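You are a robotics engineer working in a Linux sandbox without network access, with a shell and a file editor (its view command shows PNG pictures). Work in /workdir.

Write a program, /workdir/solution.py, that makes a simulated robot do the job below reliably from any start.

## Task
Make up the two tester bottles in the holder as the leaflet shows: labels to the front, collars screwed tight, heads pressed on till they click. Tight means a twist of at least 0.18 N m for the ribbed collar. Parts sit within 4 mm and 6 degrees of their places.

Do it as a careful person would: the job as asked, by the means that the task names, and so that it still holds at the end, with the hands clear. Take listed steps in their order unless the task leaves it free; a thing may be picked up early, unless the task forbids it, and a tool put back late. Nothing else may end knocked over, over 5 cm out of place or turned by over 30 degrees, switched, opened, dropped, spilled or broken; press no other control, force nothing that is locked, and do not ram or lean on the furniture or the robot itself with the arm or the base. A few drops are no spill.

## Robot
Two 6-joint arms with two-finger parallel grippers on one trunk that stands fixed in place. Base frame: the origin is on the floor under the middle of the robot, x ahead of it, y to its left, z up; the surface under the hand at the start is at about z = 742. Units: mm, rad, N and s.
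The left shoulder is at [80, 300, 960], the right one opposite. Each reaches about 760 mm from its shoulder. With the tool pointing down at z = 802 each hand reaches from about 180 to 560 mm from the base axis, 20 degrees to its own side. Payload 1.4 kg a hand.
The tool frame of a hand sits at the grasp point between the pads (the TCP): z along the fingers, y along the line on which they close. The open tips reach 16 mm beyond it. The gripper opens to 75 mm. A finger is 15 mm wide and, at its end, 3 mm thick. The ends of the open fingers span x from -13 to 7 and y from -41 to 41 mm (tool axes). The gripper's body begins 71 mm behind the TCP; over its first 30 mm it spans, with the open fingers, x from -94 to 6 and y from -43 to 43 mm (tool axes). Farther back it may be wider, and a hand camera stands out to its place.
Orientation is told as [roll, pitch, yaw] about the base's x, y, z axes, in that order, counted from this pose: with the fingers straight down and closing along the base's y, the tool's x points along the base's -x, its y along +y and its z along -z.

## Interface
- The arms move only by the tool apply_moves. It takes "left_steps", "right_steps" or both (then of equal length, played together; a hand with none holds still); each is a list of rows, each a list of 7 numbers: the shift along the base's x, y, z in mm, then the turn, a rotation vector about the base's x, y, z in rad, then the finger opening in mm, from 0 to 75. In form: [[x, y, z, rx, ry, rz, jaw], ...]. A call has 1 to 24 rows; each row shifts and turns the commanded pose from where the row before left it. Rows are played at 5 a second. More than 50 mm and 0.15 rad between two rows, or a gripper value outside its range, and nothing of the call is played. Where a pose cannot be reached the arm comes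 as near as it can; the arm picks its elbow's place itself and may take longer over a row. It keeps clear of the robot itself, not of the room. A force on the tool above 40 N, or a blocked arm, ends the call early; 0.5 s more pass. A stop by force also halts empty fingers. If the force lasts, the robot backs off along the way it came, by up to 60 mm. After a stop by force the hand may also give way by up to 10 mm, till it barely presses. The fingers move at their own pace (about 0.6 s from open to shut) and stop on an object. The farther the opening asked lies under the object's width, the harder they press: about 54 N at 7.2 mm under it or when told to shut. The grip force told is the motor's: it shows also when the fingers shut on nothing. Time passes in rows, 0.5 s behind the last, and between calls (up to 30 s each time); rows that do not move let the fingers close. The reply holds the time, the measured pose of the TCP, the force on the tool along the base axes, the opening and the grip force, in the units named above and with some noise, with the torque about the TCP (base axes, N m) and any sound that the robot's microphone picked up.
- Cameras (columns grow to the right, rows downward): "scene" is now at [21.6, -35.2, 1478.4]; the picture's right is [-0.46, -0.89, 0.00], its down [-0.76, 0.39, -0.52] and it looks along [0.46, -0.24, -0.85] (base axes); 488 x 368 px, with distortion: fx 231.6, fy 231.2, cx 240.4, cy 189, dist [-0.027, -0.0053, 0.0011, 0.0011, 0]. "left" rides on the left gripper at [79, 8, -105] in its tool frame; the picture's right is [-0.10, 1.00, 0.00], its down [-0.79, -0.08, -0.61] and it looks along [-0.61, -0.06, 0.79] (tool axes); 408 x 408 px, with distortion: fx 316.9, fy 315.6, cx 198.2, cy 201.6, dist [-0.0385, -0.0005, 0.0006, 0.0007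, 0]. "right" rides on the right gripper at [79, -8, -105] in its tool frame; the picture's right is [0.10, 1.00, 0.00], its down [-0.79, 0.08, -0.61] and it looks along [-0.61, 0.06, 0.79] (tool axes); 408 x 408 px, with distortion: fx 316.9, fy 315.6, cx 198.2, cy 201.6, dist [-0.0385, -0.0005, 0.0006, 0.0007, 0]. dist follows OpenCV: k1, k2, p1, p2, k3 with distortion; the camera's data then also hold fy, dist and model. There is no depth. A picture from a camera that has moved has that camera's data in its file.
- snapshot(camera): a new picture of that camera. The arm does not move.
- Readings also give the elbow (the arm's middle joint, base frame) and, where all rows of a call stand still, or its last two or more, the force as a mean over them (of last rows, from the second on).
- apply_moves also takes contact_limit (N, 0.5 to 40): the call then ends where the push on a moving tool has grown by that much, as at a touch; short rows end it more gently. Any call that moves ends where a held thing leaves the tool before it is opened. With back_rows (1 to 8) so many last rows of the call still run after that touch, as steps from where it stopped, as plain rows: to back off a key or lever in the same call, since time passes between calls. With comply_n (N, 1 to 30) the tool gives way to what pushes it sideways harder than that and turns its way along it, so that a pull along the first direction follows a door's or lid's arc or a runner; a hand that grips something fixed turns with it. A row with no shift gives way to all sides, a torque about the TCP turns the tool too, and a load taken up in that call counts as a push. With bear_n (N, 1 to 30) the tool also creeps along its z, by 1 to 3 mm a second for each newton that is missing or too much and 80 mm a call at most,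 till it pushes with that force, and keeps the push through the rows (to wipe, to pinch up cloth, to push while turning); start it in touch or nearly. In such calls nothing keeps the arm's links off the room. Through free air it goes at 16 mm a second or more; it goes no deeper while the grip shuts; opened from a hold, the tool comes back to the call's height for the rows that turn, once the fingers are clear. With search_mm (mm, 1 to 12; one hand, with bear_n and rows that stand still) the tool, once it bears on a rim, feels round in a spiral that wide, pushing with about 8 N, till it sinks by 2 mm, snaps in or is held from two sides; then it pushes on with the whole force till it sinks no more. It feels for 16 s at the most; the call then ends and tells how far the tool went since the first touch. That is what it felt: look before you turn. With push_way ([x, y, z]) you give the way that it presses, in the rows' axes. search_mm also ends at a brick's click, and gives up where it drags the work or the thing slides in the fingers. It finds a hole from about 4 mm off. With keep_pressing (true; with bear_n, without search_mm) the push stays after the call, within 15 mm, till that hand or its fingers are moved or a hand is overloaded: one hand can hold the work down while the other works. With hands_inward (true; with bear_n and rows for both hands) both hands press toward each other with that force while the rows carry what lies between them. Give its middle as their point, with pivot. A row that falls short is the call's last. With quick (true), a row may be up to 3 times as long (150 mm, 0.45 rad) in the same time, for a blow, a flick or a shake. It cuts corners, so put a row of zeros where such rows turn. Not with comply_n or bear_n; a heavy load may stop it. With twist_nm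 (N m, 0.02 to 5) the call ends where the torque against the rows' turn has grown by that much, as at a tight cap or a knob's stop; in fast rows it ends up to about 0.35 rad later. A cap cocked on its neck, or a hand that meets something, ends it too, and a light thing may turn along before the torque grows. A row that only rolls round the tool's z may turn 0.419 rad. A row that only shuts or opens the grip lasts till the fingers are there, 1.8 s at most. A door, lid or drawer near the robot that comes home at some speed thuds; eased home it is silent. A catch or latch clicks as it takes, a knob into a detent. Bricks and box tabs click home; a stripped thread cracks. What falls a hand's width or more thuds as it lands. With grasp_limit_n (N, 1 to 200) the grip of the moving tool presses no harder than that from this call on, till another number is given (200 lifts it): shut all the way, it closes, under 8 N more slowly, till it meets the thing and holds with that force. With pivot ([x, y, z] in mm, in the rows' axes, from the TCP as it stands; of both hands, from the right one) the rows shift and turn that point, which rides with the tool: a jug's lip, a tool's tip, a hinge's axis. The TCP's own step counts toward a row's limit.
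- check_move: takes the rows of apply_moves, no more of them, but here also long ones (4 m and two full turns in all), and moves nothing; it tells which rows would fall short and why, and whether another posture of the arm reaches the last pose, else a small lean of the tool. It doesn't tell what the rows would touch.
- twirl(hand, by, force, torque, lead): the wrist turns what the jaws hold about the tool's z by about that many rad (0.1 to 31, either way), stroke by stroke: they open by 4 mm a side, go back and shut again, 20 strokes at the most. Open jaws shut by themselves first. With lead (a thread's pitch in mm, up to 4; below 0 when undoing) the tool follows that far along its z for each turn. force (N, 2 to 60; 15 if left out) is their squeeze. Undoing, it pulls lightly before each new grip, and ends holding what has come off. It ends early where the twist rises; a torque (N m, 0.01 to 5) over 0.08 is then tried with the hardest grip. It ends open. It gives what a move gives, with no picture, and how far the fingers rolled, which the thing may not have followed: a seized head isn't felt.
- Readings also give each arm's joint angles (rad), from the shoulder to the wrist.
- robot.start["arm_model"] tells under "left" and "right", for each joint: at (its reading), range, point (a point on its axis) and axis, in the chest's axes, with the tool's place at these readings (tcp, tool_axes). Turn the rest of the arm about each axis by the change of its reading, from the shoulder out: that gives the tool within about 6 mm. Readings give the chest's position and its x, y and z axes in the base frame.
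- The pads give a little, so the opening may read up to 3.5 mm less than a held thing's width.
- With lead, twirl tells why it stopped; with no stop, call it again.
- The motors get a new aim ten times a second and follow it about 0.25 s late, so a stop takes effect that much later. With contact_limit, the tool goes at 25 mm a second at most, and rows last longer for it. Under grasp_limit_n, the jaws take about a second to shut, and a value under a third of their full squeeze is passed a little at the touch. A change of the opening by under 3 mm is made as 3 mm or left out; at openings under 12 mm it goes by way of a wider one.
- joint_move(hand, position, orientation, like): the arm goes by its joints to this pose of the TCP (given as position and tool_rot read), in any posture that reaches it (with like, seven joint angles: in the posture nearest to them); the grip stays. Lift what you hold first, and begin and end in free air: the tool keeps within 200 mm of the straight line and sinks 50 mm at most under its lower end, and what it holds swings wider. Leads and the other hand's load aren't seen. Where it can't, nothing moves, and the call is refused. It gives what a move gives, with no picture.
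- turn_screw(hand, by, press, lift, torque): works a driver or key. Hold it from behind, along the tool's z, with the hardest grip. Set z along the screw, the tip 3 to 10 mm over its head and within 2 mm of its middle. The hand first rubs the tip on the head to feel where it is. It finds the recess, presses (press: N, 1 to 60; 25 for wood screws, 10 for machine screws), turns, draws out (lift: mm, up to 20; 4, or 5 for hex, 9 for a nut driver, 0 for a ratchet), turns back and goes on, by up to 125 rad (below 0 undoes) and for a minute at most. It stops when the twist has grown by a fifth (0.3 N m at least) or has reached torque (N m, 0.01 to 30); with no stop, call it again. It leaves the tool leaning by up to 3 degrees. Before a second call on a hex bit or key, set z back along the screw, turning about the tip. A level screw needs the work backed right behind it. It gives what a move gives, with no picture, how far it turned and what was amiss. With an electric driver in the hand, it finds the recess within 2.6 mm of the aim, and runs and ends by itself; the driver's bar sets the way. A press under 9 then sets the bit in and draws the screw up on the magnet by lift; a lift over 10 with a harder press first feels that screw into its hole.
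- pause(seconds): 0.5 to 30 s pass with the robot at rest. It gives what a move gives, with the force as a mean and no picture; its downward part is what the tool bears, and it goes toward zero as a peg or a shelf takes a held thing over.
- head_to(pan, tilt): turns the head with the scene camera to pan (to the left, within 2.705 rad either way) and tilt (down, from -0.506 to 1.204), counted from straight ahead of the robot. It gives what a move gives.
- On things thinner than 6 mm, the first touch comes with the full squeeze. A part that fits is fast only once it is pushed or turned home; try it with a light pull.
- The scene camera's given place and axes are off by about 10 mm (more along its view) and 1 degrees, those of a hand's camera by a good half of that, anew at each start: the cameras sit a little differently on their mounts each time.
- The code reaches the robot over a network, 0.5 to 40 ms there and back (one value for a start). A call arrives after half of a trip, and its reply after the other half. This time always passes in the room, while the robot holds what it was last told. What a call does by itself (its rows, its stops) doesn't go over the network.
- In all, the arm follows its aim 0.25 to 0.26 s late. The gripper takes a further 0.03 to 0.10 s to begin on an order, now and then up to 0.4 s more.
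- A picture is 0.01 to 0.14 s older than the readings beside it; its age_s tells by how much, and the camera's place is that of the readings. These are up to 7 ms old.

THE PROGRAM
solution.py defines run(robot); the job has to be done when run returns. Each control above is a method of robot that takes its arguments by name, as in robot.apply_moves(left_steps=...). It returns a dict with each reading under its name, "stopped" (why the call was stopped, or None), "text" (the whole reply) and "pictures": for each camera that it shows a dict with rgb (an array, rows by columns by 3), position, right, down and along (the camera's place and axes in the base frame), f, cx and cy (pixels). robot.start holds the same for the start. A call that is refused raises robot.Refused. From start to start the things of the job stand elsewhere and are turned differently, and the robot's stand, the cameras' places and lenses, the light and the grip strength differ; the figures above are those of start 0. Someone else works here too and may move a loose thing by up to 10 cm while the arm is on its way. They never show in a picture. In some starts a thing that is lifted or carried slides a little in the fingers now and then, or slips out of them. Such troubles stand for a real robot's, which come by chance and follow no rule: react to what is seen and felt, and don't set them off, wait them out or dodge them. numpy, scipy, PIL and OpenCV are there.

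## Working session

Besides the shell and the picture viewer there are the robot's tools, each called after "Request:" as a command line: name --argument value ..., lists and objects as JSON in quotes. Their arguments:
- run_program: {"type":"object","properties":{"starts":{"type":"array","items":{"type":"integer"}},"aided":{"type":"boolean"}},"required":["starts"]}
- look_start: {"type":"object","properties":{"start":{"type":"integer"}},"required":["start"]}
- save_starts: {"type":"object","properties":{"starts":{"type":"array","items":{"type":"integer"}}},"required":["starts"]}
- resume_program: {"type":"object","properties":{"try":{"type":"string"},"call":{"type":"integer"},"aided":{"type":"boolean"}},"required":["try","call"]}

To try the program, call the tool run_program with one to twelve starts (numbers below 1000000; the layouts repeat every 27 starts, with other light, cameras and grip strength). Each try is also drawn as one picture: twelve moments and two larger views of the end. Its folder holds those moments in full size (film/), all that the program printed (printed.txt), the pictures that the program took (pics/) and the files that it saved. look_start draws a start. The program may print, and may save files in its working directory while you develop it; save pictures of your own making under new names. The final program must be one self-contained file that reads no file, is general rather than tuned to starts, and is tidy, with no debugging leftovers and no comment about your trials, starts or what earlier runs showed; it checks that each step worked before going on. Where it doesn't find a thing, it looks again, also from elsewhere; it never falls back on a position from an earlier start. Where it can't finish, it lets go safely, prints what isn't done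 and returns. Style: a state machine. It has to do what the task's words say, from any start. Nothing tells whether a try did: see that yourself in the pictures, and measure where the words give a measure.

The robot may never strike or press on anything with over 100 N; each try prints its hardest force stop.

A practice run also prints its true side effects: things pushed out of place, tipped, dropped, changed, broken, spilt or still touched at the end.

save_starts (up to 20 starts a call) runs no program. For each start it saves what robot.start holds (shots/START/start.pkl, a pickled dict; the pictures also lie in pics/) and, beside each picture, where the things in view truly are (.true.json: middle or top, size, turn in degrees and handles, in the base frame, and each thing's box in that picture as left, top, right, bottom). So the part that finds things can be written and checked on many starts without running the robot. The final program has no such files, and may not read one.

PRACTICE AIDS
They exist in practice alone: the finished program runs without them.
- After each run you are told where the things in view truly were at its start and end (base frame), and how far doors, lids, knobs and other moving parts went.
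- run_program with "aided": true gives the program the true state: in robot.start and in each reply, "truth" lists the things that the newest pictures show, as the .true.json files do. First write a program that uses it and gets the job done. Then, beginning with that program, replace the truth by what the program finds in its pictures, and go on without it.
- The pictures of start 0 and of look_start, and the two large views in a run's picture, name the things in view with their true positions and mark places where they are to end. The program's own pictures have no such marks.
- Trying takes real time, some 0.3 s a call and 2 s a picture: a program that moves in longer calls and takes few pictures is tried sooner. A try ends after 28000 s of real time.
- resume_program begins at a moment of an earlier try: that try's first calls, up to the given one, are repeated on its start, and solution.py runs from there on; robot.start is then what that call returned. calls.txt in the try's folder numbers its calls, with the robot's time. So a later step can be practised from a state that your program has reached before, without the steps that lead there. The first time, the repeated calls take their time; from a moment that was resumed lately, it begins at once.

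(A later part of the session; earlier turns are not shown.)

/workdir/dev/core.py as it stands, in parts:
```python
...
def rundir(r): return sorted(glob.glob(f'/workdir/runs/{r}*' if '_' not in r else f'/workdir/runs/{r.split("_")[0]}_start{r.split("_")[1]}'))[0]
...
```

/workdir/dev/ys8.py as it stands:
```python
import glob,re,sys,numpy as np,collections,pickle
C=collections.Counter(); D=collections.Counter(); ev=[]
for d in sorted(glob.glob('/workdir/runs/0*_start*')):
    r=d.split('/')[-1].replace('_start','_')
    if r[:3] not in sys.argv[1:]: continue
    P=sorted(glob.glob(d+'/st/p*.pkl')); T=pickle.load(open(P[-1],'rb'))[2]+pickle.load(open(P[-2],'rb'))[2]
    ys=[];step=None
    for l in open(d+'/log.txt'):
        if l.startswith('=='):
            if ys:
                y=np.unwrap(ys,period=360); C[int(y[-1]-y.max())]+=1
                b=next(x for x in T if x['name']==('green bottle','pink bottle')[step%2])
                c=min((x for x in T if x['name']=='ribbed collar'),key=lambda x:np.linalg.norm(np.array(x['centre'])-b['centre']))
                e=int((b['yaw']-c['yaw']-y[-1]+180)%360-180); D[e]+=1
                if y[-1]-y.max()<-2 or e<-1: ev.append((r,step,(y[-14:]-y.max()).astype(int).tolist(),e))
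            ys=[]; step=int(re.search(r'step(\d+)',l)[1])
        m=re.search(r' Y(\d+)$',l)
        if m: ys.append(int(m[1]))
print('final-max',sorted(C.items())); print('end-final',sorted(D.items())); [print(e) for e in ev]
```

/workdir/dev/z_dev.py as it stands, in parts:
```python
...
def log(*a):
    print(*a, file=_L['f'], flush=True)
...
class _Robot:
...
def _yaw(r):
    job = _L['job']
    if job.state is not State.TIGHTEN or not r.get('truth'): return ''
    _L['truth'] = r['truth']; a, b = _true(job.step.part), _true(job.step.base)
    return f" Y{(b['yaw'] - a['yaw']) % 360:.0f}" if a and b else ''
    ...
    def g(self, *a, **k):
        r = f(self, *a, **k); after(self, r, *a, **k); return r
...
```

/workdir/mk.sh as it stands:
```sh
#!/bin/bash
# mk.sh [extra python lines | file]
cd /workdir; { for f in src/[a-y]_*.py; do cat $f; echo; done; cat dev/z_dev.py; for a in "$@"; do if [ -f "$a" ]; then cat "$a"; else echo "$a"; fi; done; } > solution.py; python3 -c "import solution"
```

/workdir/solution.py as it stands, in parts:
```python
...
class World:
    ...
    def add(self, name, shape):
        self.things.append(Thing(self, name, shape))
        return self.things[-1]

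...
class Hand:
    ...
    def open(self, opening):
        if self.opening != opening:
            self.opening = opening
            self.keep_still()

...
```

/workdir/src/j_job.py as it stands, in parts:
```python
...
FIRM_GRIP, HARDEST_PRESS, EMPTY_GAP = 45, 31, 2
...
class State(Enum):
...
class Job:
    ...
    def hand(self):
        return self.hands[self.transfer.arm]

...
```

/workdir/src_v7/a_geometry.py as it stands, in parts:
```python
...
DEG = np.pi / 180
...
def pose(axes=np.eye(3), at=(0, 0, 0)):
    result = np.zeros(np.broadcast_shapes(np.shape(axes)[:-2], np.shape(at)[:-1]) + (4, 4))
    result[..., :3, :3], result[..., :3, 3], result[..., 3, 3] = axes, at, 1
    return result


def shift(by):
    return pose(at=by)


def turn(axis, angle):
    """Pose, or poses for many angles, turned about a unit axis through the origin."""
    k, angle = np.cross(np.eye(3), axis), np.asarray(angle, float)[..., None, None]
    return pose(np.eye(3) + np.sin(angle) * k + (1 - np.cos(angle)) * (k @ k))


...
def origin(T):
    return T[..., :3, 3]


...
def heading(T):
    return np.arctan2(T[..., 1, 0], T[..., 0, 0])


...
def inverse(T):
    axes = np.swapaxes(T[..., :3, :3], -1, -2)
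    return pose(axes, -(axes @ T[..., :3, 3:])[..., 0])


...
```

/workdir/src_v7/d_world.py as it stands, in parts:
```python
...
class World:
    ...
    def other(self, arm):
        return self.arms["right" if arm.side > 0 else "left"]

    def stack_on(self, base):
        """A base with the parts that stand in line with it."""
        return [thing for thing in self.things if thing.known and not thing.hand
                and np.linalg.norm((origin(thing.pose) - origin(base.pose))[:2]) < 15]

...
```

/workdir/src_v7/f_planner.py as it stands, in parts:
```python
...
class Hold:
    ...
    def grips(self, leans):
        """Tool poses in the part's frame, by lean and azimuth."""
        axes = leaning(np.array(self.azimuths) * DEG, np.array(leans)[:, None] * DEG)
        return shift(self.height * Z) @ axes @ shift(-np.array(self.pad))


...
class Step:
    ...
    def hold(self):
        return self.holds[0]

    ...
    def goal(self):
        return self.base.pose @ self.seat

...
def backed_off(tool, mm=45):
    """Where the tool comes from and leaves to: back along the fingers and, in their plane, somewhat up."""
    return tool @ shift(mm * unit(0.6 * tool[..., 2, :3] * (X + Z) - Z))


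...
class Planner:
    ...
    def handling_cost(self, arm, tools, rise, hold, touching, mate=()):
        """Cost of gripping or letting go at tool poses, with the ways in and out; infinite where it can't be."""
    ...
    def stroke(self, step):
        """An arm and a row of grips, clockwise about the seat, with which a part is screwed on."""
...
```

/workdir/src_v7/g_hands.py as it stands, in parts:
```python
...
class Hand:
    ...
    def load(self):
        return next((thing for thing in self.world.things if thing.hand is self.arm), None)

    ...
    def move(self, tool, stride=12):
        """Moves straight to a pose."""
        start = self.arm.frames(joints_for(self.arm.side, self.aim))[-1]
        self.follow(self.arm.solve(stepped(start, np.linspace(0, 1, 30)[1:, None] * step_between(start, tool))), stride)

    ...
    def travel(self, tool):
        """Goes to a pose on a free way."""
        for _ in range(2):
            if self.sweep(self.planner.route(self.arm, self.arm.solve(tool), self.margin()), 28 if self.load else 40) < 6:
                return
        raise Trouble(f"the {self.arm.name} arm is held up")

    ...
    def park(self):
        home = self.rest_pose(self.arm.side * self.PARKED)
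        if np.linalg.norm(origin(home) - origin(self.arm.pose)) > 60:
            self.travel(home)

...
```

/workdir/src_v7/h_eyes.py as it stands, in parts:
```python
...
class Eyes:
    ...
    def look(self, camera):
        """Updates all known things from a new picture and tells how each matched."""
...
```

```bash
cd /workdir && cat > fin.sh <<'S'
#!/bin/bash
cd /workdir; python3 - <<'P'
import glob
open('solution.py','w').write('\n\n\n'.join(open(f).read().strip('\n') for f in sorted(glob.glob('src/[a-y]_*.py')))+'\n')
P
python3 -c "import solution"
S
chmod +x fin.sh; ./fin.sh; wc solution.py; python3 -m pyflakes solution.py 2>&1 | head; python3 - <<'P'
import ast,re,collections
s=open('/workdir/solution.py').read();t=ast.parse(s)
words=collections.Counter(re.findall(r'\w+',s))
names=set()
for n in ast.walk(t):
    if isinstance(n,(ast.FunctionDef,ast.ClassDef)): names.add(n.name)
    elif isinstance(n,ast.Name) and isinstance(n.ctx,ast.Store): names.add(n.id)
    elif isinstance(n,ast.Attribute) and isinstance(n.ctx,ast.Store): names.add(n.attr)
    elif isinstance(n,ast.alias): names.add(n.asname or n.name)
print([n for n in names if words[n]<2]); print(max(map(len,s.splitlines())), sum(len(l)>130 for l in s.splitlines()))
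print(re.findall(r'.*(?:open\(["\']|truth|pickle|debug|start \d|print\().*',s))
P
sed -n 1,40p solution.py
```

```text
  2315  13731 120507 solution.py
python3.13: No module named pyflakes
['tighten', 'inspect', '__str__', 'locate', 'finish', '__len__', 'survey', 'recover', 'hand_over', 'choose', 'check']
140 11
['            print(f"{self.step}: {trouble}")', '        print("Not done: " + "; ".join(undone) if undone else "Both testers are made up.")']
"""Makes up the two tester bottles: bottles, neck rings, pumps, collars, heads.

The arms' readings are some millimetres and degrees off, so one Kalman filter (World) holds the
errors of both arms and all cameras together with the pose of every thing. Each picture updates
it by matching the edges of the things' known shapes. Planner finds grips and free paths in that
world, and Job is the state machine that works through the leaflet and checks every step.
Units: mm, rad, N. Poses are 4 x 4 matrices, twists are (turn, shift).
"""
import collections
import contextlib
import functools
import itertools
from dataclasses import dataclass, replace
from enum import Enum, auto

import cv2
import numpy as np
from scipy.sparse.csgraph import dijkstra
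from scipy.spatial import ConvexHull
from scipy.spatial.transform import Rotation

# ------------------------------------------------------------------------------------ geometry

DEG = np.pi / 180
X, Y, Z = np.eye(3)


def unit(v):
    return v / (np.linalg.norm(v, axis=-1, keepdims=True) + 1e-12)


def wrap(angle):
    return (angle + np.pi) % (2 * np.pi) - np.pi


def angle_between(a, b):
    return np.arccos(np.clip(np.sum(unit(a) * unit(b), -1), -1, 1))


def pose(axes=np.eye(3), at=(0, 0, 0)):
```

Request:
run_program --starts '[200,201,202,203,204,205,206,207,208,209,210,211]' --aided false

```text
start 200: the program ran to its end; ended at 940 s after 694 calls; force stops 0; side effects: none; picture: runs/044_start200/film.png
truly, at the start (base frame, mm): green bottle middle [486.0, 157.0, 831.0], turned 48.0 degrees; pump middle [555.0, -241.0, 856.0], turned -84.0 degrees; pink bottle middle [473.0, 233.0, 831.0], turned -21.0 degrees; pink neck ring middle [392.0, 145.0, 757.0], turned -30.0 degrees; pump middle [563.0, -310.0, 856.0], turned -84.0 degrees; ribbed collar middle [464.0, -207.0, 761.0], turned -84.0 degrees; pump head middle [461.0, -310.0, 762.0], turned -84.0 degrees; ribbed collar middle [469.0, -259.0, 761.0], turned -84.0 degrees; pump head middle [505.0, -354.0, 762.0], turned 61.0 degrees; bottle board middle [450.0, 231.0, 747.0], turned -84.0 degrees; pump board middle [511.0, -280.0, 827.0], turned -84.0 degrees
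truly, at the end (base frame, mm): green bottle middle [455.0, 20.0, 835.0], turned -84.0 degrees; green neck ring middle [454.0, 19.0, 889.0], turned -50.0 degrees; pump middle [456.0, 20.0, 860.0], turned -44.0 degrees; pink bottle middle [466.0, -79.0, 835.0], turned -85.0 degrees; pink neck ring middle [464.0, -79.0, 889.0], turned -49.0 degrees; pump middle [466.0, -79.0, 860.0], turned -20.0 degrees; ribbed collar middle [466.0, -79.0, 910.0], turned -62.0 degrees; pump head middle [443.0, 19.0, 954.0], turned -86.0 degrees; ribbed collar middle [455.0, 20.0, 910.0], turned -154.0 degrees; pump head middle [453.0, -80.0, 954.0], turned -83.0 degrees
Both testers are made up.

start 201: the program ran to its end; ended at 806 s after 584 calls; force stops 0; side effects: none; picture: runs/044_start201/film.png
truly, at the start (base frame, mm): green bottle middle [489.0, 329.0, 820.0], turned -88.0 degrees; green neck ring middle [357.0, 357.0, 742.0], turned 15.0 degrees; pump middle [559.0, -69.0, 844.0], turned -73.0 degrees; pink bottle middle [499.0, 462.0, 820.0], turned -95.0 degrees; pink neck ring middle [434.0, 357.0, 746.0], turned -95.0 degrees; pump middle [579.0, -136.0, 844.0], turned -73.0 degrees; ribbed collar middle [478.0, -40.0, 750.0], turned 88.0 degrees; pump head middle [479.0, -155.0, 751.0], turned -73.0 degrees; ribbed collar middle [477.0, -103.0, 750.0], turned -73.0 degrees; pump head middle [494.0, -203.0, 751.0], turned -73.0 degrees; bottle board middle [448.0, 378.0, 736.0], turned -88.0 degrees
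truly, at the end (base frame, mm): green bottle middle [446.0, 181.0, 824.0], turned -79.0 degrees; green neck ring middle [446.0, 181.0, 878.0], turned -15.0 degrees; pump middle [447.0, 182.0, 848.0], turned -50.0 degrees; pink bottle middle [465.0, 81.0, 824.0], turned -79.0 degrees; pink neck ring middle [464.0, 81.0, 878.0], turned -146.0 degrees; pump middle [466.0, 82.0, 848.0], turned -48.0 degrees; ribbed collar middle [465.0, 81.0, 899.0], turned 98.0 degrees; pump head middle [453.0, 79.0, 943.0], turned -80.0 degrees; ribbed collar middle [446.0, 181.0, 899.0], turned -69.0 degrees; pump head middle [434.0, 179.0, 943.0], turned -80.0 degrees; bottle board middle [448.0, 378.0, 736.0], turned -88.0 degrees
head for the green bottle: its nozzle points another way than it seemed
Both testers are made up.

start 202: the program ran to its end; ended at 801 s after 581 calls; force stops 0; side effects: none; picture: runs/044_start202/film.png
truly, at the start (base frame, mm): green bottle middle [458.0, 222.0, 823.0], turned -84.0 degrees; green neck ring middle [366.0, 328.0, 749.0], turned -39.0 degrees; pump middle [549.0, -179.0, 848.0], turned -80.0 degrees; pink bottle middle [463.0, 307.0, 823.0], turned -81.0 degrees; pink neck ring middle [388.0, 254.0, 749.0], turned -21.0 degrees; pump middle [562.0, -248.0, 848.0], turned -80.0 degrees; ribbed collar middle [455.0, -152.0, 753.0], turned -80.0 degrees; pump head middle [460.0, -255.0, 754.0], turned -80.0 degrees; ribbed collar middle [464.0, -204.0, 753.0], turned -80.0 degrees; pump head middle [469.0, -304.0, 754.0], turned -80.0 degrees; bottle board middle [413.0, 268.0, 739.0], turned -84.0 degrees; orange towel middle [585.0, 513.0, 762.0], its own corners [[652.0, 405.0, 737.0], [540.0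, 514.0, 739.0], [619.0, 560.0, 773.0], [633.0, 443.0, 778.0]], 17% lying open; pump board middle [508.0, -222.0, 819.0], turned -80.0 degrees
truly, at the end (base frame, mm): green bottle middle [429.0, 73.0, 827.0], turned -80.0 degrees; green neck ring middle [431.0, 73.0, 881.0], turned 172.0 degrees; pump middle [430.0, 73.0, 852.0], turned -48.0 degrees; pink bottle middle [447.0, -25.0, 827.0], turned -80.0 degrees; pink neck ring middle [446.0, -26.0, 881.0], turned -82.0 degrees; pump middle [448.0, -25.0, 852.0], turned -52.0 degrees; ribbed collar middle [429.0, 73.0, 902.0], turned -99.0 degrees; pump head middle [417.0, 71.0, 946.0], turned -80.0 degrees; ribbed collar middle [447.0, -25.0, 902.0], turned -85.0 degrees; pump head middle [435.0, -27.0, 946.0], turned -80.0 degrees; bottle board middle [413.0, 268.0, 739.0], turned -84.0 degrees; orange towel middle [585.0, 513.0, 762.0], its own corners [[652.0, 405.0, 737.0], [540.0, 514.0, 739.0], [619.0, 560.0, 773.0], [633.0, 443.0, 778.0]], 17% lying open
green ring for the green bottle: it is not where it was
Both testers are made up.

start 203: the program ran to its end; ended at 805 s after 552 calls; force stops 0; side effects: none; picture: runs/044_start203/film.png
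truly, at the start (base frame, mm): green bottle middle [478.0, 265.0, 820.0], turned -74.0 degrees; green neck ring middle [363.0, 369.0, 746.0], turned -101.0 degrees; pump middle [544.0, -149.0, 845.0], turned -81.0 degrees; pink bottle middle [471.0, 356.0, 820.0], turned -169.0 degrees; pink neck ring middle [421.0, 252.0, 746.0], turned 137.0 degrees; pump middle [554.0, -219.0, 845.0], turned -81.0 degrees; ribbed collar middle [450.0, -120.0, 750.0], turned -81.0 degrees; pump head middle [474.0, -211.0, 751.0], turned -85.0 degrees; ribbed collar middle [458.0, -171.0, 750.0], turned -81.0 degrees; pump head middle [460.0, -272.0, 751.0], turned -81.0 degrees; bottle holder middle [434.0, 57.0, 758.0], turned -81.0 degrees; bottle board middle [426.0, 302.0, 736.0], turned -74.0 degrees; pump board middle [501.0, -191.0, 816.0], turned -81.0 degrees
truly, at the end (base frame, mm): green bottle middle [431.0, 106.0, 824.0], turned -82.0 degrees; green neck ring middle [430.0, 106.0, 878.0], turned -149.0 degrees; pump middle [432.0, 106.0, 849.0], turned -52.0 degrees; pink bottle middle [446.0, 8.0, 824.0], turned -82.0 degrees; pink neck ring middle [445.0, 8.0, 878.0], turned 44.0 degrees; pump middle [446.0, 8.0, 849.0], turned 23.0 degrees; ribbed collar middle [431.0, 106.0, 899.0], turned -89.0 degrees; pump head middle [433.0, 6.0, 944.0], turned -83.0 degrees; ribbed collar middle [446.0, 8.0, 899.0], turned -83.0 degrees; pump head middle [419.0, 104.0, 944.0], turned -82.0 degrees; bottle board middle [426.0, 302.0, 736.0], turned -74.0 degrees
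Both testers are made up.

start 204: the program ran to its end; ended at 905 s after 634 calls; force stops 0; side effects: none; picture: runs/044_start204/film.png
truly, at the start (base frame, mm): green bottle middle [589.0, 53.0, 830.0], turned -103.0 degrees; green neck ring middle [466.0, 172.0, 748.0], turned 56.0 degrees; pump middle [555.0, -351.0, 855.0], turned -96.0 degrees; pink bottle middle [598.0, 170.0, 830.0], turned -151.0 degrees; pink neck ring middle [504.0, 112.0, 756.0], turned -24.0 degrees; pump middle [548.0, -421.0, 855.0], turned -96.0 degrees; ribbed collar middle [461.0, -274.0, 760.0], turned -168.0 degrees; pump head middle [449.0, -400.0, 761.0], turned -96.0 degrees; ribbed collar middle [467.0, -351.0, 760.0], turned -96.0 degrees; pump head middle [444.0, -449.0, 761.0], turned -96.0 degrees; pump board middle [504.0, -381.0, 826.0], turned -96.0 degrees; bottle board middle [561.0, 110.0, 746.0], turned -103.0 degrees
truly, at the end (base frame, mm): green bottle middle [509.0, -75.0, 834.0], turned -96.0 degrees; green neck ring middle [508.0, -75.0, 888.0], turned 45.0 degrees; pump middle [509.0, -75.0, 859.0], turned -62.0 degrees; pink bottle middle [499.0, -175.0, 834.0], turned -96.0 degrees; pink neck ring middle [498.0, -175.0, 888.0], turned -63.0 degrees; pump middle [499.0, -175.0, 859.0], turned -53.0 degrees; ribbed collar middle [509.0, -75.0, 909.0], turned -170.0 degrees; pump head middle [496.0, -74.0, 953.0], turned -95.0 degrees; ribbed collar middle [499.0, -175.0, 909.0], turned -60.0 degrees; pump head middle [486.0, -174.0, 953.0], turned -96.0 degrees; pump board middle [504.0, -381.0, 826.0], turned -96.0 degrees
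pink bottle for the holder: it has turned in the fingers
green ring for the green bottle: it is not where it was
Both testers are made up.

start 205: the program ran to its end; ended at 983 s after 676 calls; force stops 0; side effects: none; picture: runs/044_start205/film.png
truly, at the start (base frame, mm): green bottle middle [505.0, 45.0, 825.0], turned -7.0 degrees; green neck ring middle [418.0, 203.0, 748.0], turned 56.0 degrees; pump middle [448.0, -348.0, 850.0], turned -101.0 degrees; pink bottle middle [542.0, 158.0, 825.0], turned -101.0 degrees; pink neck ring middle [446.0, 86.0, 751.0], turned -101.0 degrees; pump middle [435.0, -417.0, 850.0], turned -101.0 degrees; ribbed collar middle [371.0, -289.0, 755.0], turned -101.0 degrees; pump head middle [338.0, -386.0, 756.0], turned -101.0 degrees; ribbed collar middle [360.0, -340.0, 755.0], turned -101.0 degrees; pump head middle [328.0, -435.0, 756.0], turned -101.0 degrees; pump board middle [394.0, -373.0, 821.0], turned -101.0 degrees; bottle holder middle [415.0, -117.0, 763.0], turned -101.0 degrees; bottle board middle [493.0, 117.0, 741.0], turned -101.0 degrees
truly, at the end (base frame, mm): green bottle middle [429.0, -70.0, 829.0], turned -102.0 degrees; green neck ring middle [429.0, -68.0, 883.0], turned 1.0 degrees; pump middle [430.0, -70.0, 854.0], turned -48.0 degrees; pink bottle middle [409.0, -168.0, 829.0], turned -102.0 degrees; pink neck ring middle [409.0, -168.0, 883.0], turned -85.0 degrees; pump middle [410.0, -168.0, 854.0], turned -11.0 degrees; ribbed collar middle [429.0, -70.0, 904.0], turned -110.0 degrees; pump head middle [417.0, -68.0, 948.0], turned -101.0 degrees; ribbed collar middle [409.0, -168.0, 904.0], turned -28.0 degrees; pump head middle [397.0,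 -165.0, 948.0], turned -102.0 degrees; pump board middle [394.0, -373.0, 821.0], turned -101.0 degrees; teal t-shirt middle [569.0, -621.0, 765.0], its own corners (two of the hem, then the upper outer ends) [[627.0, -652.0, 739.0], [616.0, -560.0, 739.0], [592.0, -528.0, 738.0], [596.0, -711.0, 738.0]], the middle of its top edge [475.0, -581.0, 739.0], 20% lying open
green ring for the green bottle: it is not where it was
head for the pink bottle: its nozzle points another way than it seemed
head for the pink bottle: it is not where it was
Both testers are made up.

start 206: the program ran to its end; ended at 807 s after 594 calls; force stops 0; side effects: none; picture: runs/044_start206/film.png
truly, at the start (base frame, mm): green bottle middle [543.0, 86.0, 825.0], turned -80.0 degrees; pump middle [540.0, -307.0, 850.0], turned -88.0 degrees; pink bottle middle [531.0, 209.0, 825.0], turned -90.0 degrees; pink neck ring middle [396.0, 133.0, 747.0], turned 170.0 degrees; pump middle [542.0, -377.0, 850.0], turned -88.0 degrees; ribbed collar middle [450.0, -267.0, 755.0], turned -88.0 degrees; pump head middle [441.0, -370.0, 756.0], turned -88.0 degrees; ribbed collar middle [452.0, -319.0, 755.0], turned -88.0 degrees; pump head middle [443.0, -420.0, 756.0], turned -88.0 degrees; pump board middle [493.0, -344.0, 821.0], turned -88.0 degrees; bottle board middle [492.0, 159.0, 741.0], turned -90.0 degrees; bottle holder middle [463.0, -86.0, 763.0], turned -90.0 degrees
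truly, at the end (base frame, mm): green bottle middle [468.0, -36.0, 829.0], turned -90.0 degrees; green neck ring middle [467.0, -36.0, 883.0], turned -121.0 degrees; pump middle [469.0, -36.0, 854.0], turned -61.0 degrees; pink bottle middle [469.0, -137.0, 829.0], turned -91.0 degrees; pink neck ring middle [468.0, -136.0, 883.0], turned 166.0 degrees; pump middle [469.0, -137.0, 854.0], turned -44.0 degrees; ribbed collar middle [468.0, -36.0, 904.0], turned -29.0 degrees; pump head middle [456.0, -36.0, 948.0], turned -90.0 degrees; ribbed collar middle [469.0, -137.0, 904.0], turned -35.0 degrees; pump head middle [456.0, -136.0, 948.0], turned -91.0 degrees; pump board middle [493.0, -344.0, 821.0], turned -88.0 degrees
Both testers are made up.

start 207: the program ran to its end; ended at 784 s after 572 calls; force stops 0; side effects: none; picture: runs/044_start207/film.png
truly, at the start (base frame, mm): green bottle middle [599.0, 212.0, 835.0], turned -95.0 degrees; green neck ring middle [530.0, 351.0, 761.0], turned 97.0 degrees; pump middle [587.0, -204.0, 860.0], turned -93.0 degrees; pink bottle middle [607.0, 312.0, 835.0], turned -95.0 degrees; pink neck ring middle [534.0, 198.0, 761.0], turned 57.0 degrees; pump middle [583.0, -274.0, 860.0], turned -93.0 degrees; ribbed collar middle [487.0, -122.0, 763.0], turned -7.0 degrees; pump head middle [483.0, -257.0, 766.0], turned -93.0 degrees; ribbed collar middle [481.0, -189.0, 765.0], turned -179.0 degrees; pump head middle [480.0, -307.0, 766.0], turned -93.0 degrees; pump board middle [537.0, -236.0, 831.0], turned -93.0 degrees; bottle holder middle [521.0, 20.0, 773.0], turned -93.0 degrees; teal t-shirt middle [745.0, -457.0, 775.0], its own corners (two of the hem, then the upper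 outer ends) [[807.0, -478.0, 748.0], [783.0, -390.0, 748.0], [755.0, -361.0, 748.0], [785.0, -541.0, 748.0]], the middle of its top edge [647.0, -430.0, 748.0], 20% lying open
truly, at the end (base frame, mm): green bottle middle [528.0, 70.0, 839.0], turned -93.0 degrees; green neck ring middle [527.0, 69.0, 893.0], turned 51.0 degrees; pump middle [528.0, 70.0, 864.0], turned -72.0 degrees; pink bottle middle [523.0, -30.0, 839.0], turned -93.0 degrees; pink neck ring middle [523.0, -30.0, 893.0], turned 23.0 degrees; pump middle [523.0, -30.0, 864.0], turned -66.0 degrees; ribbed collar middle [523.0, -30.0, 914.0], turned -56.0 degrees; pump head middle [515.0, 71.0, 958.0], turned -95.0 degrees; ribbed collar middle [528.0, 70.0, 914.0], turned -178.0 degrees; pump head middle [510.0, -30.0, 958.0], turned -94.0 degrees
Both testers are made up.

start 208: the program ran to its end; ended at 1482 s after 901 calls; force stops 0; side effects: none; picture: runs/044_start208/film.png
truly, at the start (base frame, mm): green bottle middle [556.0, 198.0, 818.0], turned -176.0 degrees; green neck ring middle [630.0, 236.0, 736.0], turned -33.0 degrees; pump middle [624.0, -189.0, 843.0], turned -84.0 degrees; pink bottle middle [549.0, 349.0, 818.0], turned 33.0 degrees; pink neck ring middle [436.0, 238.0, 744.0], turned 25.0 degrees; pump middle [632.0, -259.0, 843.0], turned -84.0 degrees; ribbed collar middle [532.0, -156.0, 748.0], turned -84.0 degrees; pump head middle [530.0, -259.0, 749.0], turned -84.0 degrees; ribbed collar middle [538.0, -208.0, 748.0], turned -84.0 degrees; pump head middle [543.0, -313.0, 749.0], turned 59.0 degrees; bottle board middle [505.0, 266.0, 734.0], turned -79.0 degrees
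truly, at the end (base frame, mm): green bottle middle [517.0, 68.0, 822.0], turned -82.0 degrees; green neck ring middle [516.0, 67.0, 876.0], turned -46.0 degrees; pump middle [531.0, -30.0, 847.0], turned 165.0 degrees; pink bottle middle [531.0, -30.0, 822.0], turned -82.0 degrees; pink neck ring middle [531.0, -29.0, 876.0], turned -11.0 degrees; pump middle [517.0, 68.0, 847.0], turned -52.0 degrees; ribbed collar middle [531.0, -30.0, 897.0], turned -108.0 degrees; pump head middle [504.0, 66.0, 941.0], turned -82.0 degrees; ribbed collar middle [517.0, 68.0, 897.0], turned -115.0 degrees; pump head middle [518.0, -33.0, 941.0], turned -80.0 degrees
pink bottle for the holder: it is not where it was
pump for the green bottle: the right arm stopped in row 9 (right hand): the held thing left the tool; the commanded pose is now the measured one
pump for the pink bottle: it can't be got at
pump for the pink bottle: it can't be got at
pump for the pink bottle: it can't be got at
pump for the pink bottle: it is not where it was
pump for the pink bottle: it is not where it was
collar for the green bottle: the right arm is at the end of its reach
Both testers are made up.

start 209: the program ran to its end; ended at 773 s after 564 calls; force stops 0; side effects: none; picture: runs/044_start209/film.png
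truly, at the start (base frame, mm): green bottle middle [544.0, 141.0, 831.0], turned -131.0 degrees; green neck ring middle [455.0, 270.0, 757.0], turned -120.0 degrees; pink bottle middle [575.0, 247.0, 831.0], turned -159.0 degrees; pink neck ring middle [429.0, 165.0, 757.0], turned -174.0 degrees; pump middle [465.0, -339.0, 856.0], turned -100.0 degrees; ribbed collar middle [398.0, -212.0, 761.0], turned -100.0 degrees; pump head middle [367.0, -310.0, 762.0], turned -100.0 degrees; ribbed collar middle [389.0, -263.0, 761.0], turned -100.0 degrees; pump head middle [358.0, -360.0, 762.0], turned -100.0 degrees; pump board middle [424.0, -296.0, 827.0], turned -100.0 degrees; bottle holder middle [440.0, -40.0, 769.0], turned -100.0 degrees; bottle board middle [513.0, 209.0, 747.0], turned -97.0 degrees
truly, at the end (base frame, mm): green bottle middle [453.0, 8.0, 835.0], turned -100.0 degrees; green neck ring middle [455.0, 8.0, 889.0], turned -137.0 degrees; pump middle [454.0, 8.0, 860.0], turned -61.0 degrees; pink bottle middle [435.0, -91.0, 835.0], turned -100.0 degrees; pink neck ring middle [435.0, -90.0, 889.0], turned 136.0 degrees; pump middle [436.0, -91.0, 860.0], turned -66.0 degrees; ribbed collar middle [453.0, 8.0, 910.0], turned -89.0 degrees; pump head middle [441.0, 10.0, 954.0], turned -100.0 degrees; ribbed collar middle [435.0, -91.0, 910.0], turned -98.0 degrees; pump head middle [423.0, -89.0, 954.0], turned -100.0 degrees; pump board middle [424.0, -296.0, 827.0], turned -100.0 degrees
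Both testers are made up.

start 210: the program ran to its end; ended at 752 s after 545 calls; force stops 0; side effects: none; picture: runs/044_start210/film.png
truly, at the start (base frame, mm): green bottle middle [493.0, 298.0, 826.0], turned -87.0 degrees; green neck ring middle [423.0, 402.0, 752.0], turned -33.0 degrees; pump middle [522.0, -116.0, 851.0], turned -87.0 degrees; pink bottle middle [493.0, 437.0, 826.0], turned -120.0 degrees; pink neck ring middle [419.0, 274.0, 752.0], turned 61.0 degrees; pump middle [526.0, -186.0, 851.0], turned -87.0 degrees; ribbed collar middle [432.0, -78.0, 756.0], turned -87.0 degrees; pump head middle [424.0, -180.0, 757.0], turned -87.0 degrees; ribbed collar middle [435.0, -130.0, 756.0], turned -87.0 degrees; pump head middle [427.0, -230.0, 757.0], turned -87.0 degrees; pump board middle [476.0, -154.0, 822.0], turned -87.0 degrees; bottle holder middle [433.0, 99.0, 764.0], turned -87.0 degrees; teal t-shirt middle [706.0, -352.0, 766.0], its own corners (two of the hem, then the upper outer ends) [[770.0, -367.0, 740.0], [737.0, -281.0, 740.0], [705.0, -256.0, 740.0], [754.0, -432.0, 740.0]], the middle of its top edge [605.0, -336.0, 740.0], 20% lying open; bottle board middle [451.0, 346.0, 742.0], turned -87.0 degrees
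truly, at the end (base frame, mm): green bottle middle [435.0, 149.0, 830.0], turned -87.0 degrees; green neck ring middle [435.0, 148.0, 884.0], turned -66.0 degrees; pump middle [436.0, 149.0, 855.0], turned -70.0 degrees; pink bottle middle [440.0, 49.0, 830.0], turned -87.0 degrees; pink neck ring middle [440.0, 49.0, 884.0], turned 13.0 degrees; pump middle [441.0, 49.0, 855.0], turned -60.0 degrees; ribbed collar middle [435.0, 149.0, 905.0], turned -79.0 degrees; pump head middle [428.0, 49.0, 950.0], turned -87.0 degrees; ribbed collar middle [440.0, 49.0, 905.0], turned -93.0 degrees; pump head middle [423.0, 149.0, 950.0], turned -87.0 degrees; bottle board middle [451.0, 346.0, 742.0], turned -87.0 degrees
Both testers are made up.

start 211: the program ran to its end; ended at 934 s after 647 calls; force stops 0; side effects: none; picture: runs/044_start211/film.png
truly, at the start (base frame, mm): green bottle middle [564.0, 50.0, 831.0], turned 164.0 degrees; green neck ring middle [482.0, 172.0, 755.0], turned 70.0 degrees; pump middle [500.0, -355.0, 856.0], turned -103.0 degrees; pink bottle middle [587.0, 137.0, 831.0], turned 137.0 degrees; pink neck ring middle [480.0, 114.0, 757.0], turned 163.0 degrees; pump middle [485.0, -423.0, 856.0], turned -103.0 degrees; ribbed collar middle [426.0, -260.0, 759.0], turned -138.0 degrees; pump head middle [389.0, -390.0, 762.0], turned -103.0 degrees; ribbed collar middle [412.0, -344.0, 761.0], turned -103.0 degrees; pump head middle [378.0, -439.0, 762.0], turned -103.0 degrees; pump board middle [446.0, -378.0, 827.0], turned -103.0 degrees; bottle board middle [556.0, 109.0, 747.0], turned -103.0 degrees
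truly, at the end (base frame, mm): green bottle middle [488.0, -75.0, 835.0], turned -103.0 degrees; green neck ring middle [487.0, -74.0, 889.0], turned 78.0 degrees; pump middle [489.0, -75.0, 860.0], turned -57.0 degrees; pink bottle middle [466.0, -173.0, 835.0], turned -103.0 degrees; pink neck ring middle [465.0, -173.0, 889.0], turned 101.0 degrees; pump middle [466.0, -173.0, 860.0], turned -62.0 degrees; ribbed collar middle [466.0, -173.0, 910.0], turned 120.0 degrees; pump head middle [476.0, -73.0, 954.0], turned -103.0 degrees; ribbed collar middle [488.0, -75.0, 910.0], turned -20.0 degrees; pump head middle [454.0, -170.0, 954.0], turned -103.0 degrees; pump board middle [446.0, -378.0, 827.0], turned -103.0 degrees
Both testers are made up.
```

View /workdir/runs/044_start208/film.png

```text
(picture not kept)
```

```bash
cd /workdir && cp solution.py /workdir/dev/solution_044.txt && ls runs/044_start208 runs/044_start208/film; cat runs/044_start208/printed.txt; for s in 200 205; do cat runs/044_start$s/printed.txt; done
```

```text
runs/044_start208:
calls.txt
film
film.png
pics
printed.txt
solution.py

runs/044_start208/film:
00_0s.png
01_79s.png
02_187s.png
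03_277s.png
04_455s.png
05_631s.png
06_792s.png
07_1034s.png
08_1139s.png
09_1305s.png
10_1402s.png
11_1482s.png
pink bottle for the holder: it is not where it was
pump for the green bottle: the right arm stopped in row 9 (right hand): the held thing left the tool; the commanded pose is now the measured one
pump for the pink bottle: it can't be got at
pump for the pink bottle: it can't be got at
pump for the pink bottle: it can't be got at
pump for the pink bottle: it is not where it was
pump for the pink bottle: it is not where it was
collar for the green bottle: the right arm is at the end of its reach
Both testers are made up.
Both testers are made up.
green ring for the green bottle: it is not where it was
head for the pink bottle: its nozzle points another way than it seemed
head for the pink bottle: it is not where it was
Both testers are made up.
```

```bash
cd /workdir && grep -l "moment" dev/e*.py; cat dev/exlib.py | head -20; cat dev/e16.py | head -40; grep -n -A26 "def stroke" src/f_planner.py; for s in 9128 9124 9120 9118; do ls runs/042_start$s/st | grep FINISH; done
```

```text
dev/e11.py
dev/e13.py
dev/e14.py
dev/e15.py
dev/e5.py
dev/e8.py
dev/e9.py
import pickle, os, time
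CAM = {"left": np.array([79.8, 6.6, -104.7]), "right": np.array([78.9, -8.2, -105.1])}
class Ex:
    def __init__(self, robot):
        self.robot = robot
        self.last = robot.start
        self.jaw = {"left": 75.0, "right": 75.0}
        self.log = []
        self.cmd = {h: self.pose(h) for h in SIDE}
    def pose(self, h):
        return np.array(self.last[h + "_position"], float), Rotation.from_euler("xyz", self.last[h + "_tool_rot"]).as_matrix() @ DOWN
    def go(self, h, p, R, jaw=None, step=40, hold=2, quiet=True, **kw):
        if jaw is not None: self.jaw[h] = jaw
        p0, R0 = self.cmd[h]
        d = np.asarray(p, float) - p0; w = rotvec(R @ R0.T)
        n = max(1, int(np.ceil(max(np.linalg.norm(d) / step, np.linalg.norm(w) / 0.13))))
        rows = [list(map(float, [*(d / n), *(w / n), self.jaw[h]]))] * n + [[0, 0, 0, 0, 0, 0, self.jaw[h]]] * hold
        while rows:
            self.last = self.robot.apply_moves(**{h + "_steps": rows[:24]}, **kw); rows = rows[24:]
            if self.last["stopped"]: break
# induced drop, for practice only
_D=dict(plan=None)
_get=_Robot.__getattr__
def _getattr(s,n):
    f=_get(s,n)
    if n!='apply_moves': return f
    def call(**kw):
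        job=_L['job']
        if _D['plan'] is None:
            rnd=_D['rnd']=np.random.default_rng(int(np.asarray(s.start['pictures']['scene']['rgb']).sum())+SALT)
            _D['plan']=list(np.atleast_1d(DROP_STEPS[rnd.integers(len(DROP_STEPS))]))
        i=next((i for i,x in enumerate(job.steps) if x is job.step),-1)
        h='left' if 'left_steps' in kw else 'right'; R=[list(r) for r in kw[h+'_steps']]
        if job.state is State.CARRY and i in _D['plan'] and job.step.part.hand and job.step.part.hand.name==h and len(R)>8:
            _D['plan'].remove(i); k=int(_D['rnd'].integers(1,len(R)-4))
            R=R[:k+2]; R[-1][6]=R[-2][6]=min(job.step.part.hand.gap+12,75); R+=[[0]*6+[R[-1][6]],[0]*7]
            log('!! DROP step',i,'row',k)
            r=dict(f(**{h+'_steps':R})); r['stopped']='stopped in row 1: the held thing left the tool'; return r
        return f(**kw)
    return call
_Robot.__getattr__=_getattr
291:    def stroke(self, step):
292-        """An arm and a row of grips, clockwise about the seat, with which a part is screwed on."""
293-        tools, options = shift(origin(step.goal)) @ step.hold.grips(range(10, 61, 10))[:, ::-1], []
294-        for arm in self.arms:
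295-            cost = self.handling_cost(arm, tools, step.proud, step.hold, self.world.stack_on(step.base))
296-            for count in range(4, 13):
297-                windows = (np.arange(cost.shape[1])[:, None] + np.arange(count)) % cost.shape[1]
298-                total = cost[:, windows].max(-1) + 30 / count
299-                lean, first = np.unravel_index(total.argmin(), total.shape)
300-                options.append((total.min(), arm, tools[lean, windows[first]]))
301-        cost, arm, tools = min(options, key=lambda option: option[0])
302-        if not np.isfinite(cost):
303-            raise Trouble(f"no room to turn the {step.part.name}")
304-        return arm, tools
305-
306-    def free_spots(self, part):
307-        """Places on the table, in front of the work, with room all around."""
308-        top = origin(self.world.table.pose)[2]
309-        spots = np.array([(x, y, top) for x in range(240, 460, 20) for y in range(-360, 361, 20)], float)
310-        walls, floors = self.obstacles([part])
311-        need = max(60, 15 + np.ptp(carry(part.shape.attitudes[0], part.shape.corners)[:, :2], axis=0).max() / 2)
312-        return spots[self.gap_to(walls + floors[1:], spots[:, None] + 4 * Z, np.zeros(1), need) >= need]
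313-
314-    def stops(self, part, lying_too=False):
315-        """Poses on the table in which a part can be put down."""
316-        spots = self.free_spots(part)
317-        spots = [spots[np.linalg.norm(spots[:, :2] - wish, axis=1).argmin()]
c610_FINISH.job
c645_FINISH.job
c1051_FINISH.job
c698_FINISH.job
```

```bash
cd /workdir && cat > dev/e17.py <<'P'
def EXPERIMENT(job):
    w=job.world
    for i in (6,7):
        step=job.step=job.steps[i]; job.state=State.TIGHTEN
        arm,tools=job.planner.stroke(step); hand=job.hands[arm]
        job.hands[w.other(arm)].park()
        al=shift(origin(step.goal))@step.hold.grips(range(10,61,10)).reshape(-1,4,4)
        ok=np.abs(al[:,:3,1]@step.goal[:3,0])<.1
        al=al[ok]; c=job.planner.handling_cost(arm,al,0,step.hold,w.stack_on(step.base)); g=inverse(step.goal)@al[c.argmin()]
        a=np.arctan(g[0,1]/g[1,1]); g=turn(Z,a)@g
        at=lambda d: step.goal@turn(Z,d*DEG)@g
        hand.open(step.hold.opening); hand.travel(backed_off(at(0),80)); job.eyes.look(arm.name); hand.move(backed_off(at(0),30)); job.eyes.look(arm.name); hand.move(at(0)); job.eyes.look(arm.name)
        for shut in (0,1):
            hand.move(at(12))
            if shut: hand.shut(FIRM_GRIP)
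            o=[]
            for d in np.arange(12,-12.1,-1.5):
                hand.move(at(d),8); r=hand.reply
                o.append(f"{heading(inverse(step.goal)@arm.pose@inverse(g))/DEG:.0f}:{r[arm.name+'_moment'][2]:.2f}{_yaw(r).strip()}")
            print('collar',i-6,arm.name,'gripped' if shut else 'free',' '.join(o))
        hand.open(step.hold.opening); hand.move(at(0)); hand.move(backed_off(at(0),80)); hand.park()
P
./mk.sh dev/e17.py 'RESUME="/workdir/runs/042_start9128/st/c610_FINISH.job"'
```

```text
(no output)
```

Request:
resume_program --try "042_start9128" --call 610 --aided true

```text
start 9128: the program ran to its end; ended at 983 s after 97 calls; force stops 0; side effects: none; picture: runs/045_start9128/film.png
truly, at the start (base frame, mm): green bottle middle [524.0, 74.0, 824.0], turned -97.0 degrees; green neck ring middle [427.0, 152.0, 750.0], turned -75.0 degrees; pump middle [465.0, -324.0, 849.0], turned -100.0 degrees; pink bottle middle [558.0, 203.0, 824.0], turned -174.0 degrees; pink neck ring middle [410.0, 77.0, 750.0], turned -163.0 degrees; pump middle [453.0, -393.0, 849.0], turned -100.0 degrees; ribbed collar middle [386.0, -266.0, 754.0], turned -100.0 degrees; pump head middle [375.0, -382.0, 753.0], turned 78.0 degrees; ribbed collar middle [377.0, -318.0, 754.0], turned -100.0 degrees; pump head middle [346.0, -414.0, 755.0], turned -100.0 degrees; pump board middle [412.0, -350.0, 820.0], turned -100.0 degrees; bottle holder middle [427.0, -94.0, 762.0], turned -100.0 degrees; bottle board middle [490.0, 129.0, 740.0], turned -97.0 degrees
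truly, at the end (base frame, mm): green bottle middle [441.0, -45.0, 828.0], turned -102.0 degrees; green neck ring middle [441.0, -46.0, 882.0], turned -113.0 degrees; pump middle [441.0, -46.0, 853.0], turned -48.0 degrees; pink bottle middle [423.0, -144.0, 828.0], turned -102.0 degrees; pink neck ring middle [423.0, -144.0, 882.0], turned -143.0 degrees; ribbed collar middle [423.0, -144.0, 903.0], turned -90.0 degrees; pump head middle [410.0, -142.0, 948.0], turned -101.0 degrees; ribbed collar middle [441.0, -45.0, 903.0], turned -134.0 degrees; pump head middle [428.0, -43.0, 947.0], turned -103.0 degrees; pump board middle [411.0, -350.0, 820.0], turned -100.0 degrees; teal t-shirt middle [591.0, -595.0, 764.0], its own corners (two of the hem, then the upper outer ends) [[650.0, -624.0, 738.0], [637.0, -533.0, 738.0], [612.0, -501.0, 738.0], [620.0, -683.0, 738.0]], the middle of its top edge [497.0, -557.0, 738.0], 20% lying open
collar 0 left free 12:0.00Y28 11:-0.01Y28 9:0.04Y28 8:0.00Y28 6:0.03Y28 4:0.12Y28 3:0.03Y28 2:0.00Y28 -0:0.02Y28 -2:0.07Y28 -3:0.01Y28 -4:0.04Y28 -6:0.01Y28 -7:0.03Y28 -9:0.05Y28 -11:-0.01Y28 -12:0.02Y28
collar 0 left gripped 12:0.01Y28 11:0.05Y28 10:0.18Y27 9:0.31Y28 7:0.45Y29 6:0.53Y29 4:0.53Y30 3:0.61Y31 1:0.63Y31 -1:0.61Y32 -3:0.61Y32 -4:0.72Y32 -6:0.43Y32 -8:0.37Y32 -9:0.39Y33 -12:0.21Y33 -13:0.20Y33
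collar 1 right free 12:-0.05Y329 11:0.02Y329 9:0.05Y329 7:0.01Y329 6:0.06Y329 5:0.04Y329 3:0.00Y329 2:0.03Y329 -0:0.00Y329 -1:0.01Y329 -3:0.02Y329 -5:0.02Y329 -6:0.02Y329 -8:0.04Y329 -9:0.01Y329 -10:0.00Y329 -12:0.03Y329
collar 1 right gripped 12:0.04Y329 11:0.02Y329 10:0.04Y330 8:0.09Y331 7:0.20Y331 6:0.36Y332 4:0.36Y334 2:0.37Y336 1:0.49Y337 -0:0.58Y338 -3:0.29Y341 -5:0.32Y343 -8:0.10Y347 -8:0.24Y346 -8:0.41Y347 -9:0.60Y347 -10:0.82Y348
```

```bash
cd /workdir/dev && python3 ys8.py 036 037 038 039 040 2>&1 | cut -c1-160 | head -24; cat ys11.py | head -30; cat > ys13.py <<'P'
from core import *
import re
r=sys.argv[1];d=rundir(r);st={};cur=None
for l in open(d+'/log.txt'):
    if l.startswith('=='): cur=' '.join(l.split()[1:3])
    m=re.match(r'  p(\d+)',l)
    if m: st[int(m[1])]=cur
last={}
for n in sorted(st):
    if int(st[n].split('step')[1])<7: continue
    T=pickle.load(open(f'{d}/st/p{n:03d}.pkl','rb'))[2]
    b=[x for x in T if x['name']==sys.argv[2]+' bottle']
    if not b: continue
    b=b[0];o={x['name'][-6:]:x['yaw'] for x in T if 'yaw' in x and np.linalg.norm((np.array(x['centre'])-b['centre'])[:2])<16}
    if any(last.get(k)!=v for k,v in o.items()): print(n,st[n],o)
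    last.update(o)
P
python3 ys13.py 042_9128 pink | tail -14
```

```text
final-max [(-46, 1), (-30, 1), (-14, 1), (-13, 2), (-12, 1), (-10, 1), (-8, 1), (-6, 1), (-5, 4), (-4, 1), (-3, 3), (-2, 1), (-1, 15), (0, 73)]
end-final [(-29, 1), (-1, 20), (0, 73), (1, 10), (9, 1), (50, 1)]
('036_64', 6, [-6, -6, -7, -6, -6, -6, -6, -4, -4, -4, -4, -2, -3, -3], -29)
('036_64', 7, [-295, -186, -186, -186, -186, -76, -77, -77, -77, 0, -1, -1, -25, -46], 0)
('036_69', 6, [-7, -7, -7, -6, -7, -7, -7, -6, -6, -6, -13, -12, -13, -13], 0)
('037_77', 6, [-4, -4, -10, -5, -5, -5, -5, -4, -4, -4, -4, -4, -3, -3], 0)
('037_78', 7, [-7, -7, -13, -11, -11, -11, -17, -16, -16, -16, -16, -13, -13, -13], 0)
('038_56', 7, [-1, -1, -1, 0, 0, 0, 0, 0, 0, 0, -5, -6, -6, -6], 0)
('038_84', 6, [-3, -3, -3, -3, -2, -2, -2, 0, 0, 0, -4, -5, -4, -4], -1)
('038_85', 6, [-2, -2, -10, -6, -6, -6, -7, -6, -6, -6, -6, -5, -5, -5], 0)
('038_85', 7, [-7, -7, -9, -9, -10, -10, -19, -16, -17, -17, -16, -15, -14, -14], 0)
('038_93', 7, [-10, -10, -10, -7, -7, -7, -7, -6, -6, -6, -6, -5, -5, -5], 0)
('039_100', 7, [-16, -16, -16, -14, -14, -14, -13, -14, -13, -13, -13, -12, -12, -12], 0)
('039_103', 6, [-6, -6, -6, -6, -6, -6, -6, -6, -6, -6, -6, -5, -5, -5], -1)
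('039_94', 7, [-6, -6, -7, -2, -2, -2, -6, -4, -4, -4, -8, -6, -5, -5], -1)
('039_95', 6, [-4, -4, -4, -3, -3, -3, -3, -1, -2, -2, -3, -3, -3, -3], -1)
('040_108', 7, [-9, -9, -9, -9, -9, -9, -9, -9, -9, -9, -9, -9, -8, -8], -1)
('040_1110', 7, [-5, -5, -5, -5, -4, -4, -4, -4, -4, -4, -11, -7, -30, -30], 0)
('040_7116', 6, [-2, -2, -1, -2, -2, -1, 0, 0, 0, 0, -1, -1, -1, -10], 0)
from ys10 import *
import collections
A=[]
for d in sorted(glob.glob('/workdir/runs/0*_start*')):
    if int(d.split('/')[-1][:3])<32: continue
    try: ss=series(d)
    except Exception: continue
    for st,S in ss:
        k=next((i for i,x in enumerate(S) if x['stop']),None)
        if k is not None: A.append(S[k:])
print(len(A),sum(map(len,A)))
def tab(name,f):
    C=collections.defaultdict(lambda:[0,0,0])
    for S in A:
        for i,x in enumerate(S):
            if x['stop']: c=C[f(S,i)]; c[0]+=1; c[1]+=x['o']<-3; c[2]+=x['o']<-12
    print(name,'; '.join(f'{k}: {v[1]},{v[2]}/{v[0]}' for k,v in sorted(C.items())))
def turned(S,i): return S[i]['back'] if i<len(S)-1 else 2
def run(S,i,lim):
    n=0
    while i-n>=0 and S[i-n]['stop'] and turned(S,i-n)<lim: n+=1
    return min(n,7)
tab('index',lambda S,i:min(i,8))
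tab('turned',lambda S,i:int(np.digitize(turned(S,i),[3,5,8,11,15,25])))
tab('true t',lambda S,i:int(np.digitize(S[i]['t'],[2,5,8,11,15,25])))
tab('run5',lambda S,i:run(S,i,5)); tab('run14',lambda S,i:run(S,i,14))
tab('run14 & last<5',lambda S,i:run(S,i,14)*(turned(S,i)<5))
tab('run14 & last2<5',lambda S,i:run(S,i,14)*(run(S,i,5)>1))
150 PICK step7 {'bottle': -100.0, 'k ring': -179.0, 'pump': -70.0}
154 CARRY step7 {'bottle': -100.0, 'k ring': -179.0, 'pump': -70.0, 'collar': -63.0}
167 INSERT step7 {'bottle': -100.0, 'k ring': -179.0, 'pump': -70.0, 'collar': -64.0}
176 TIGHTEN step7 {'bottle': -102.0, 'k ring': -146.0, 'pump': -63.0, 'collar': -79.0}
182 CARRY step8 {'bottle': -99.0, 'k ring': -139.0, 'pump': -56.0, 'collar': -68.0}
219 CARRY step9 {'bottle': -99.0, 'k ring': -139.0, 'pump': -56.0, 'collar': -68.0, 'p head': -97.0}
225 CHECK step9 {'bottle': -100.0, 'k ring': -139.0, 'pump': -57.0, 'collar': -69.0, 'p head': -97.0}
```

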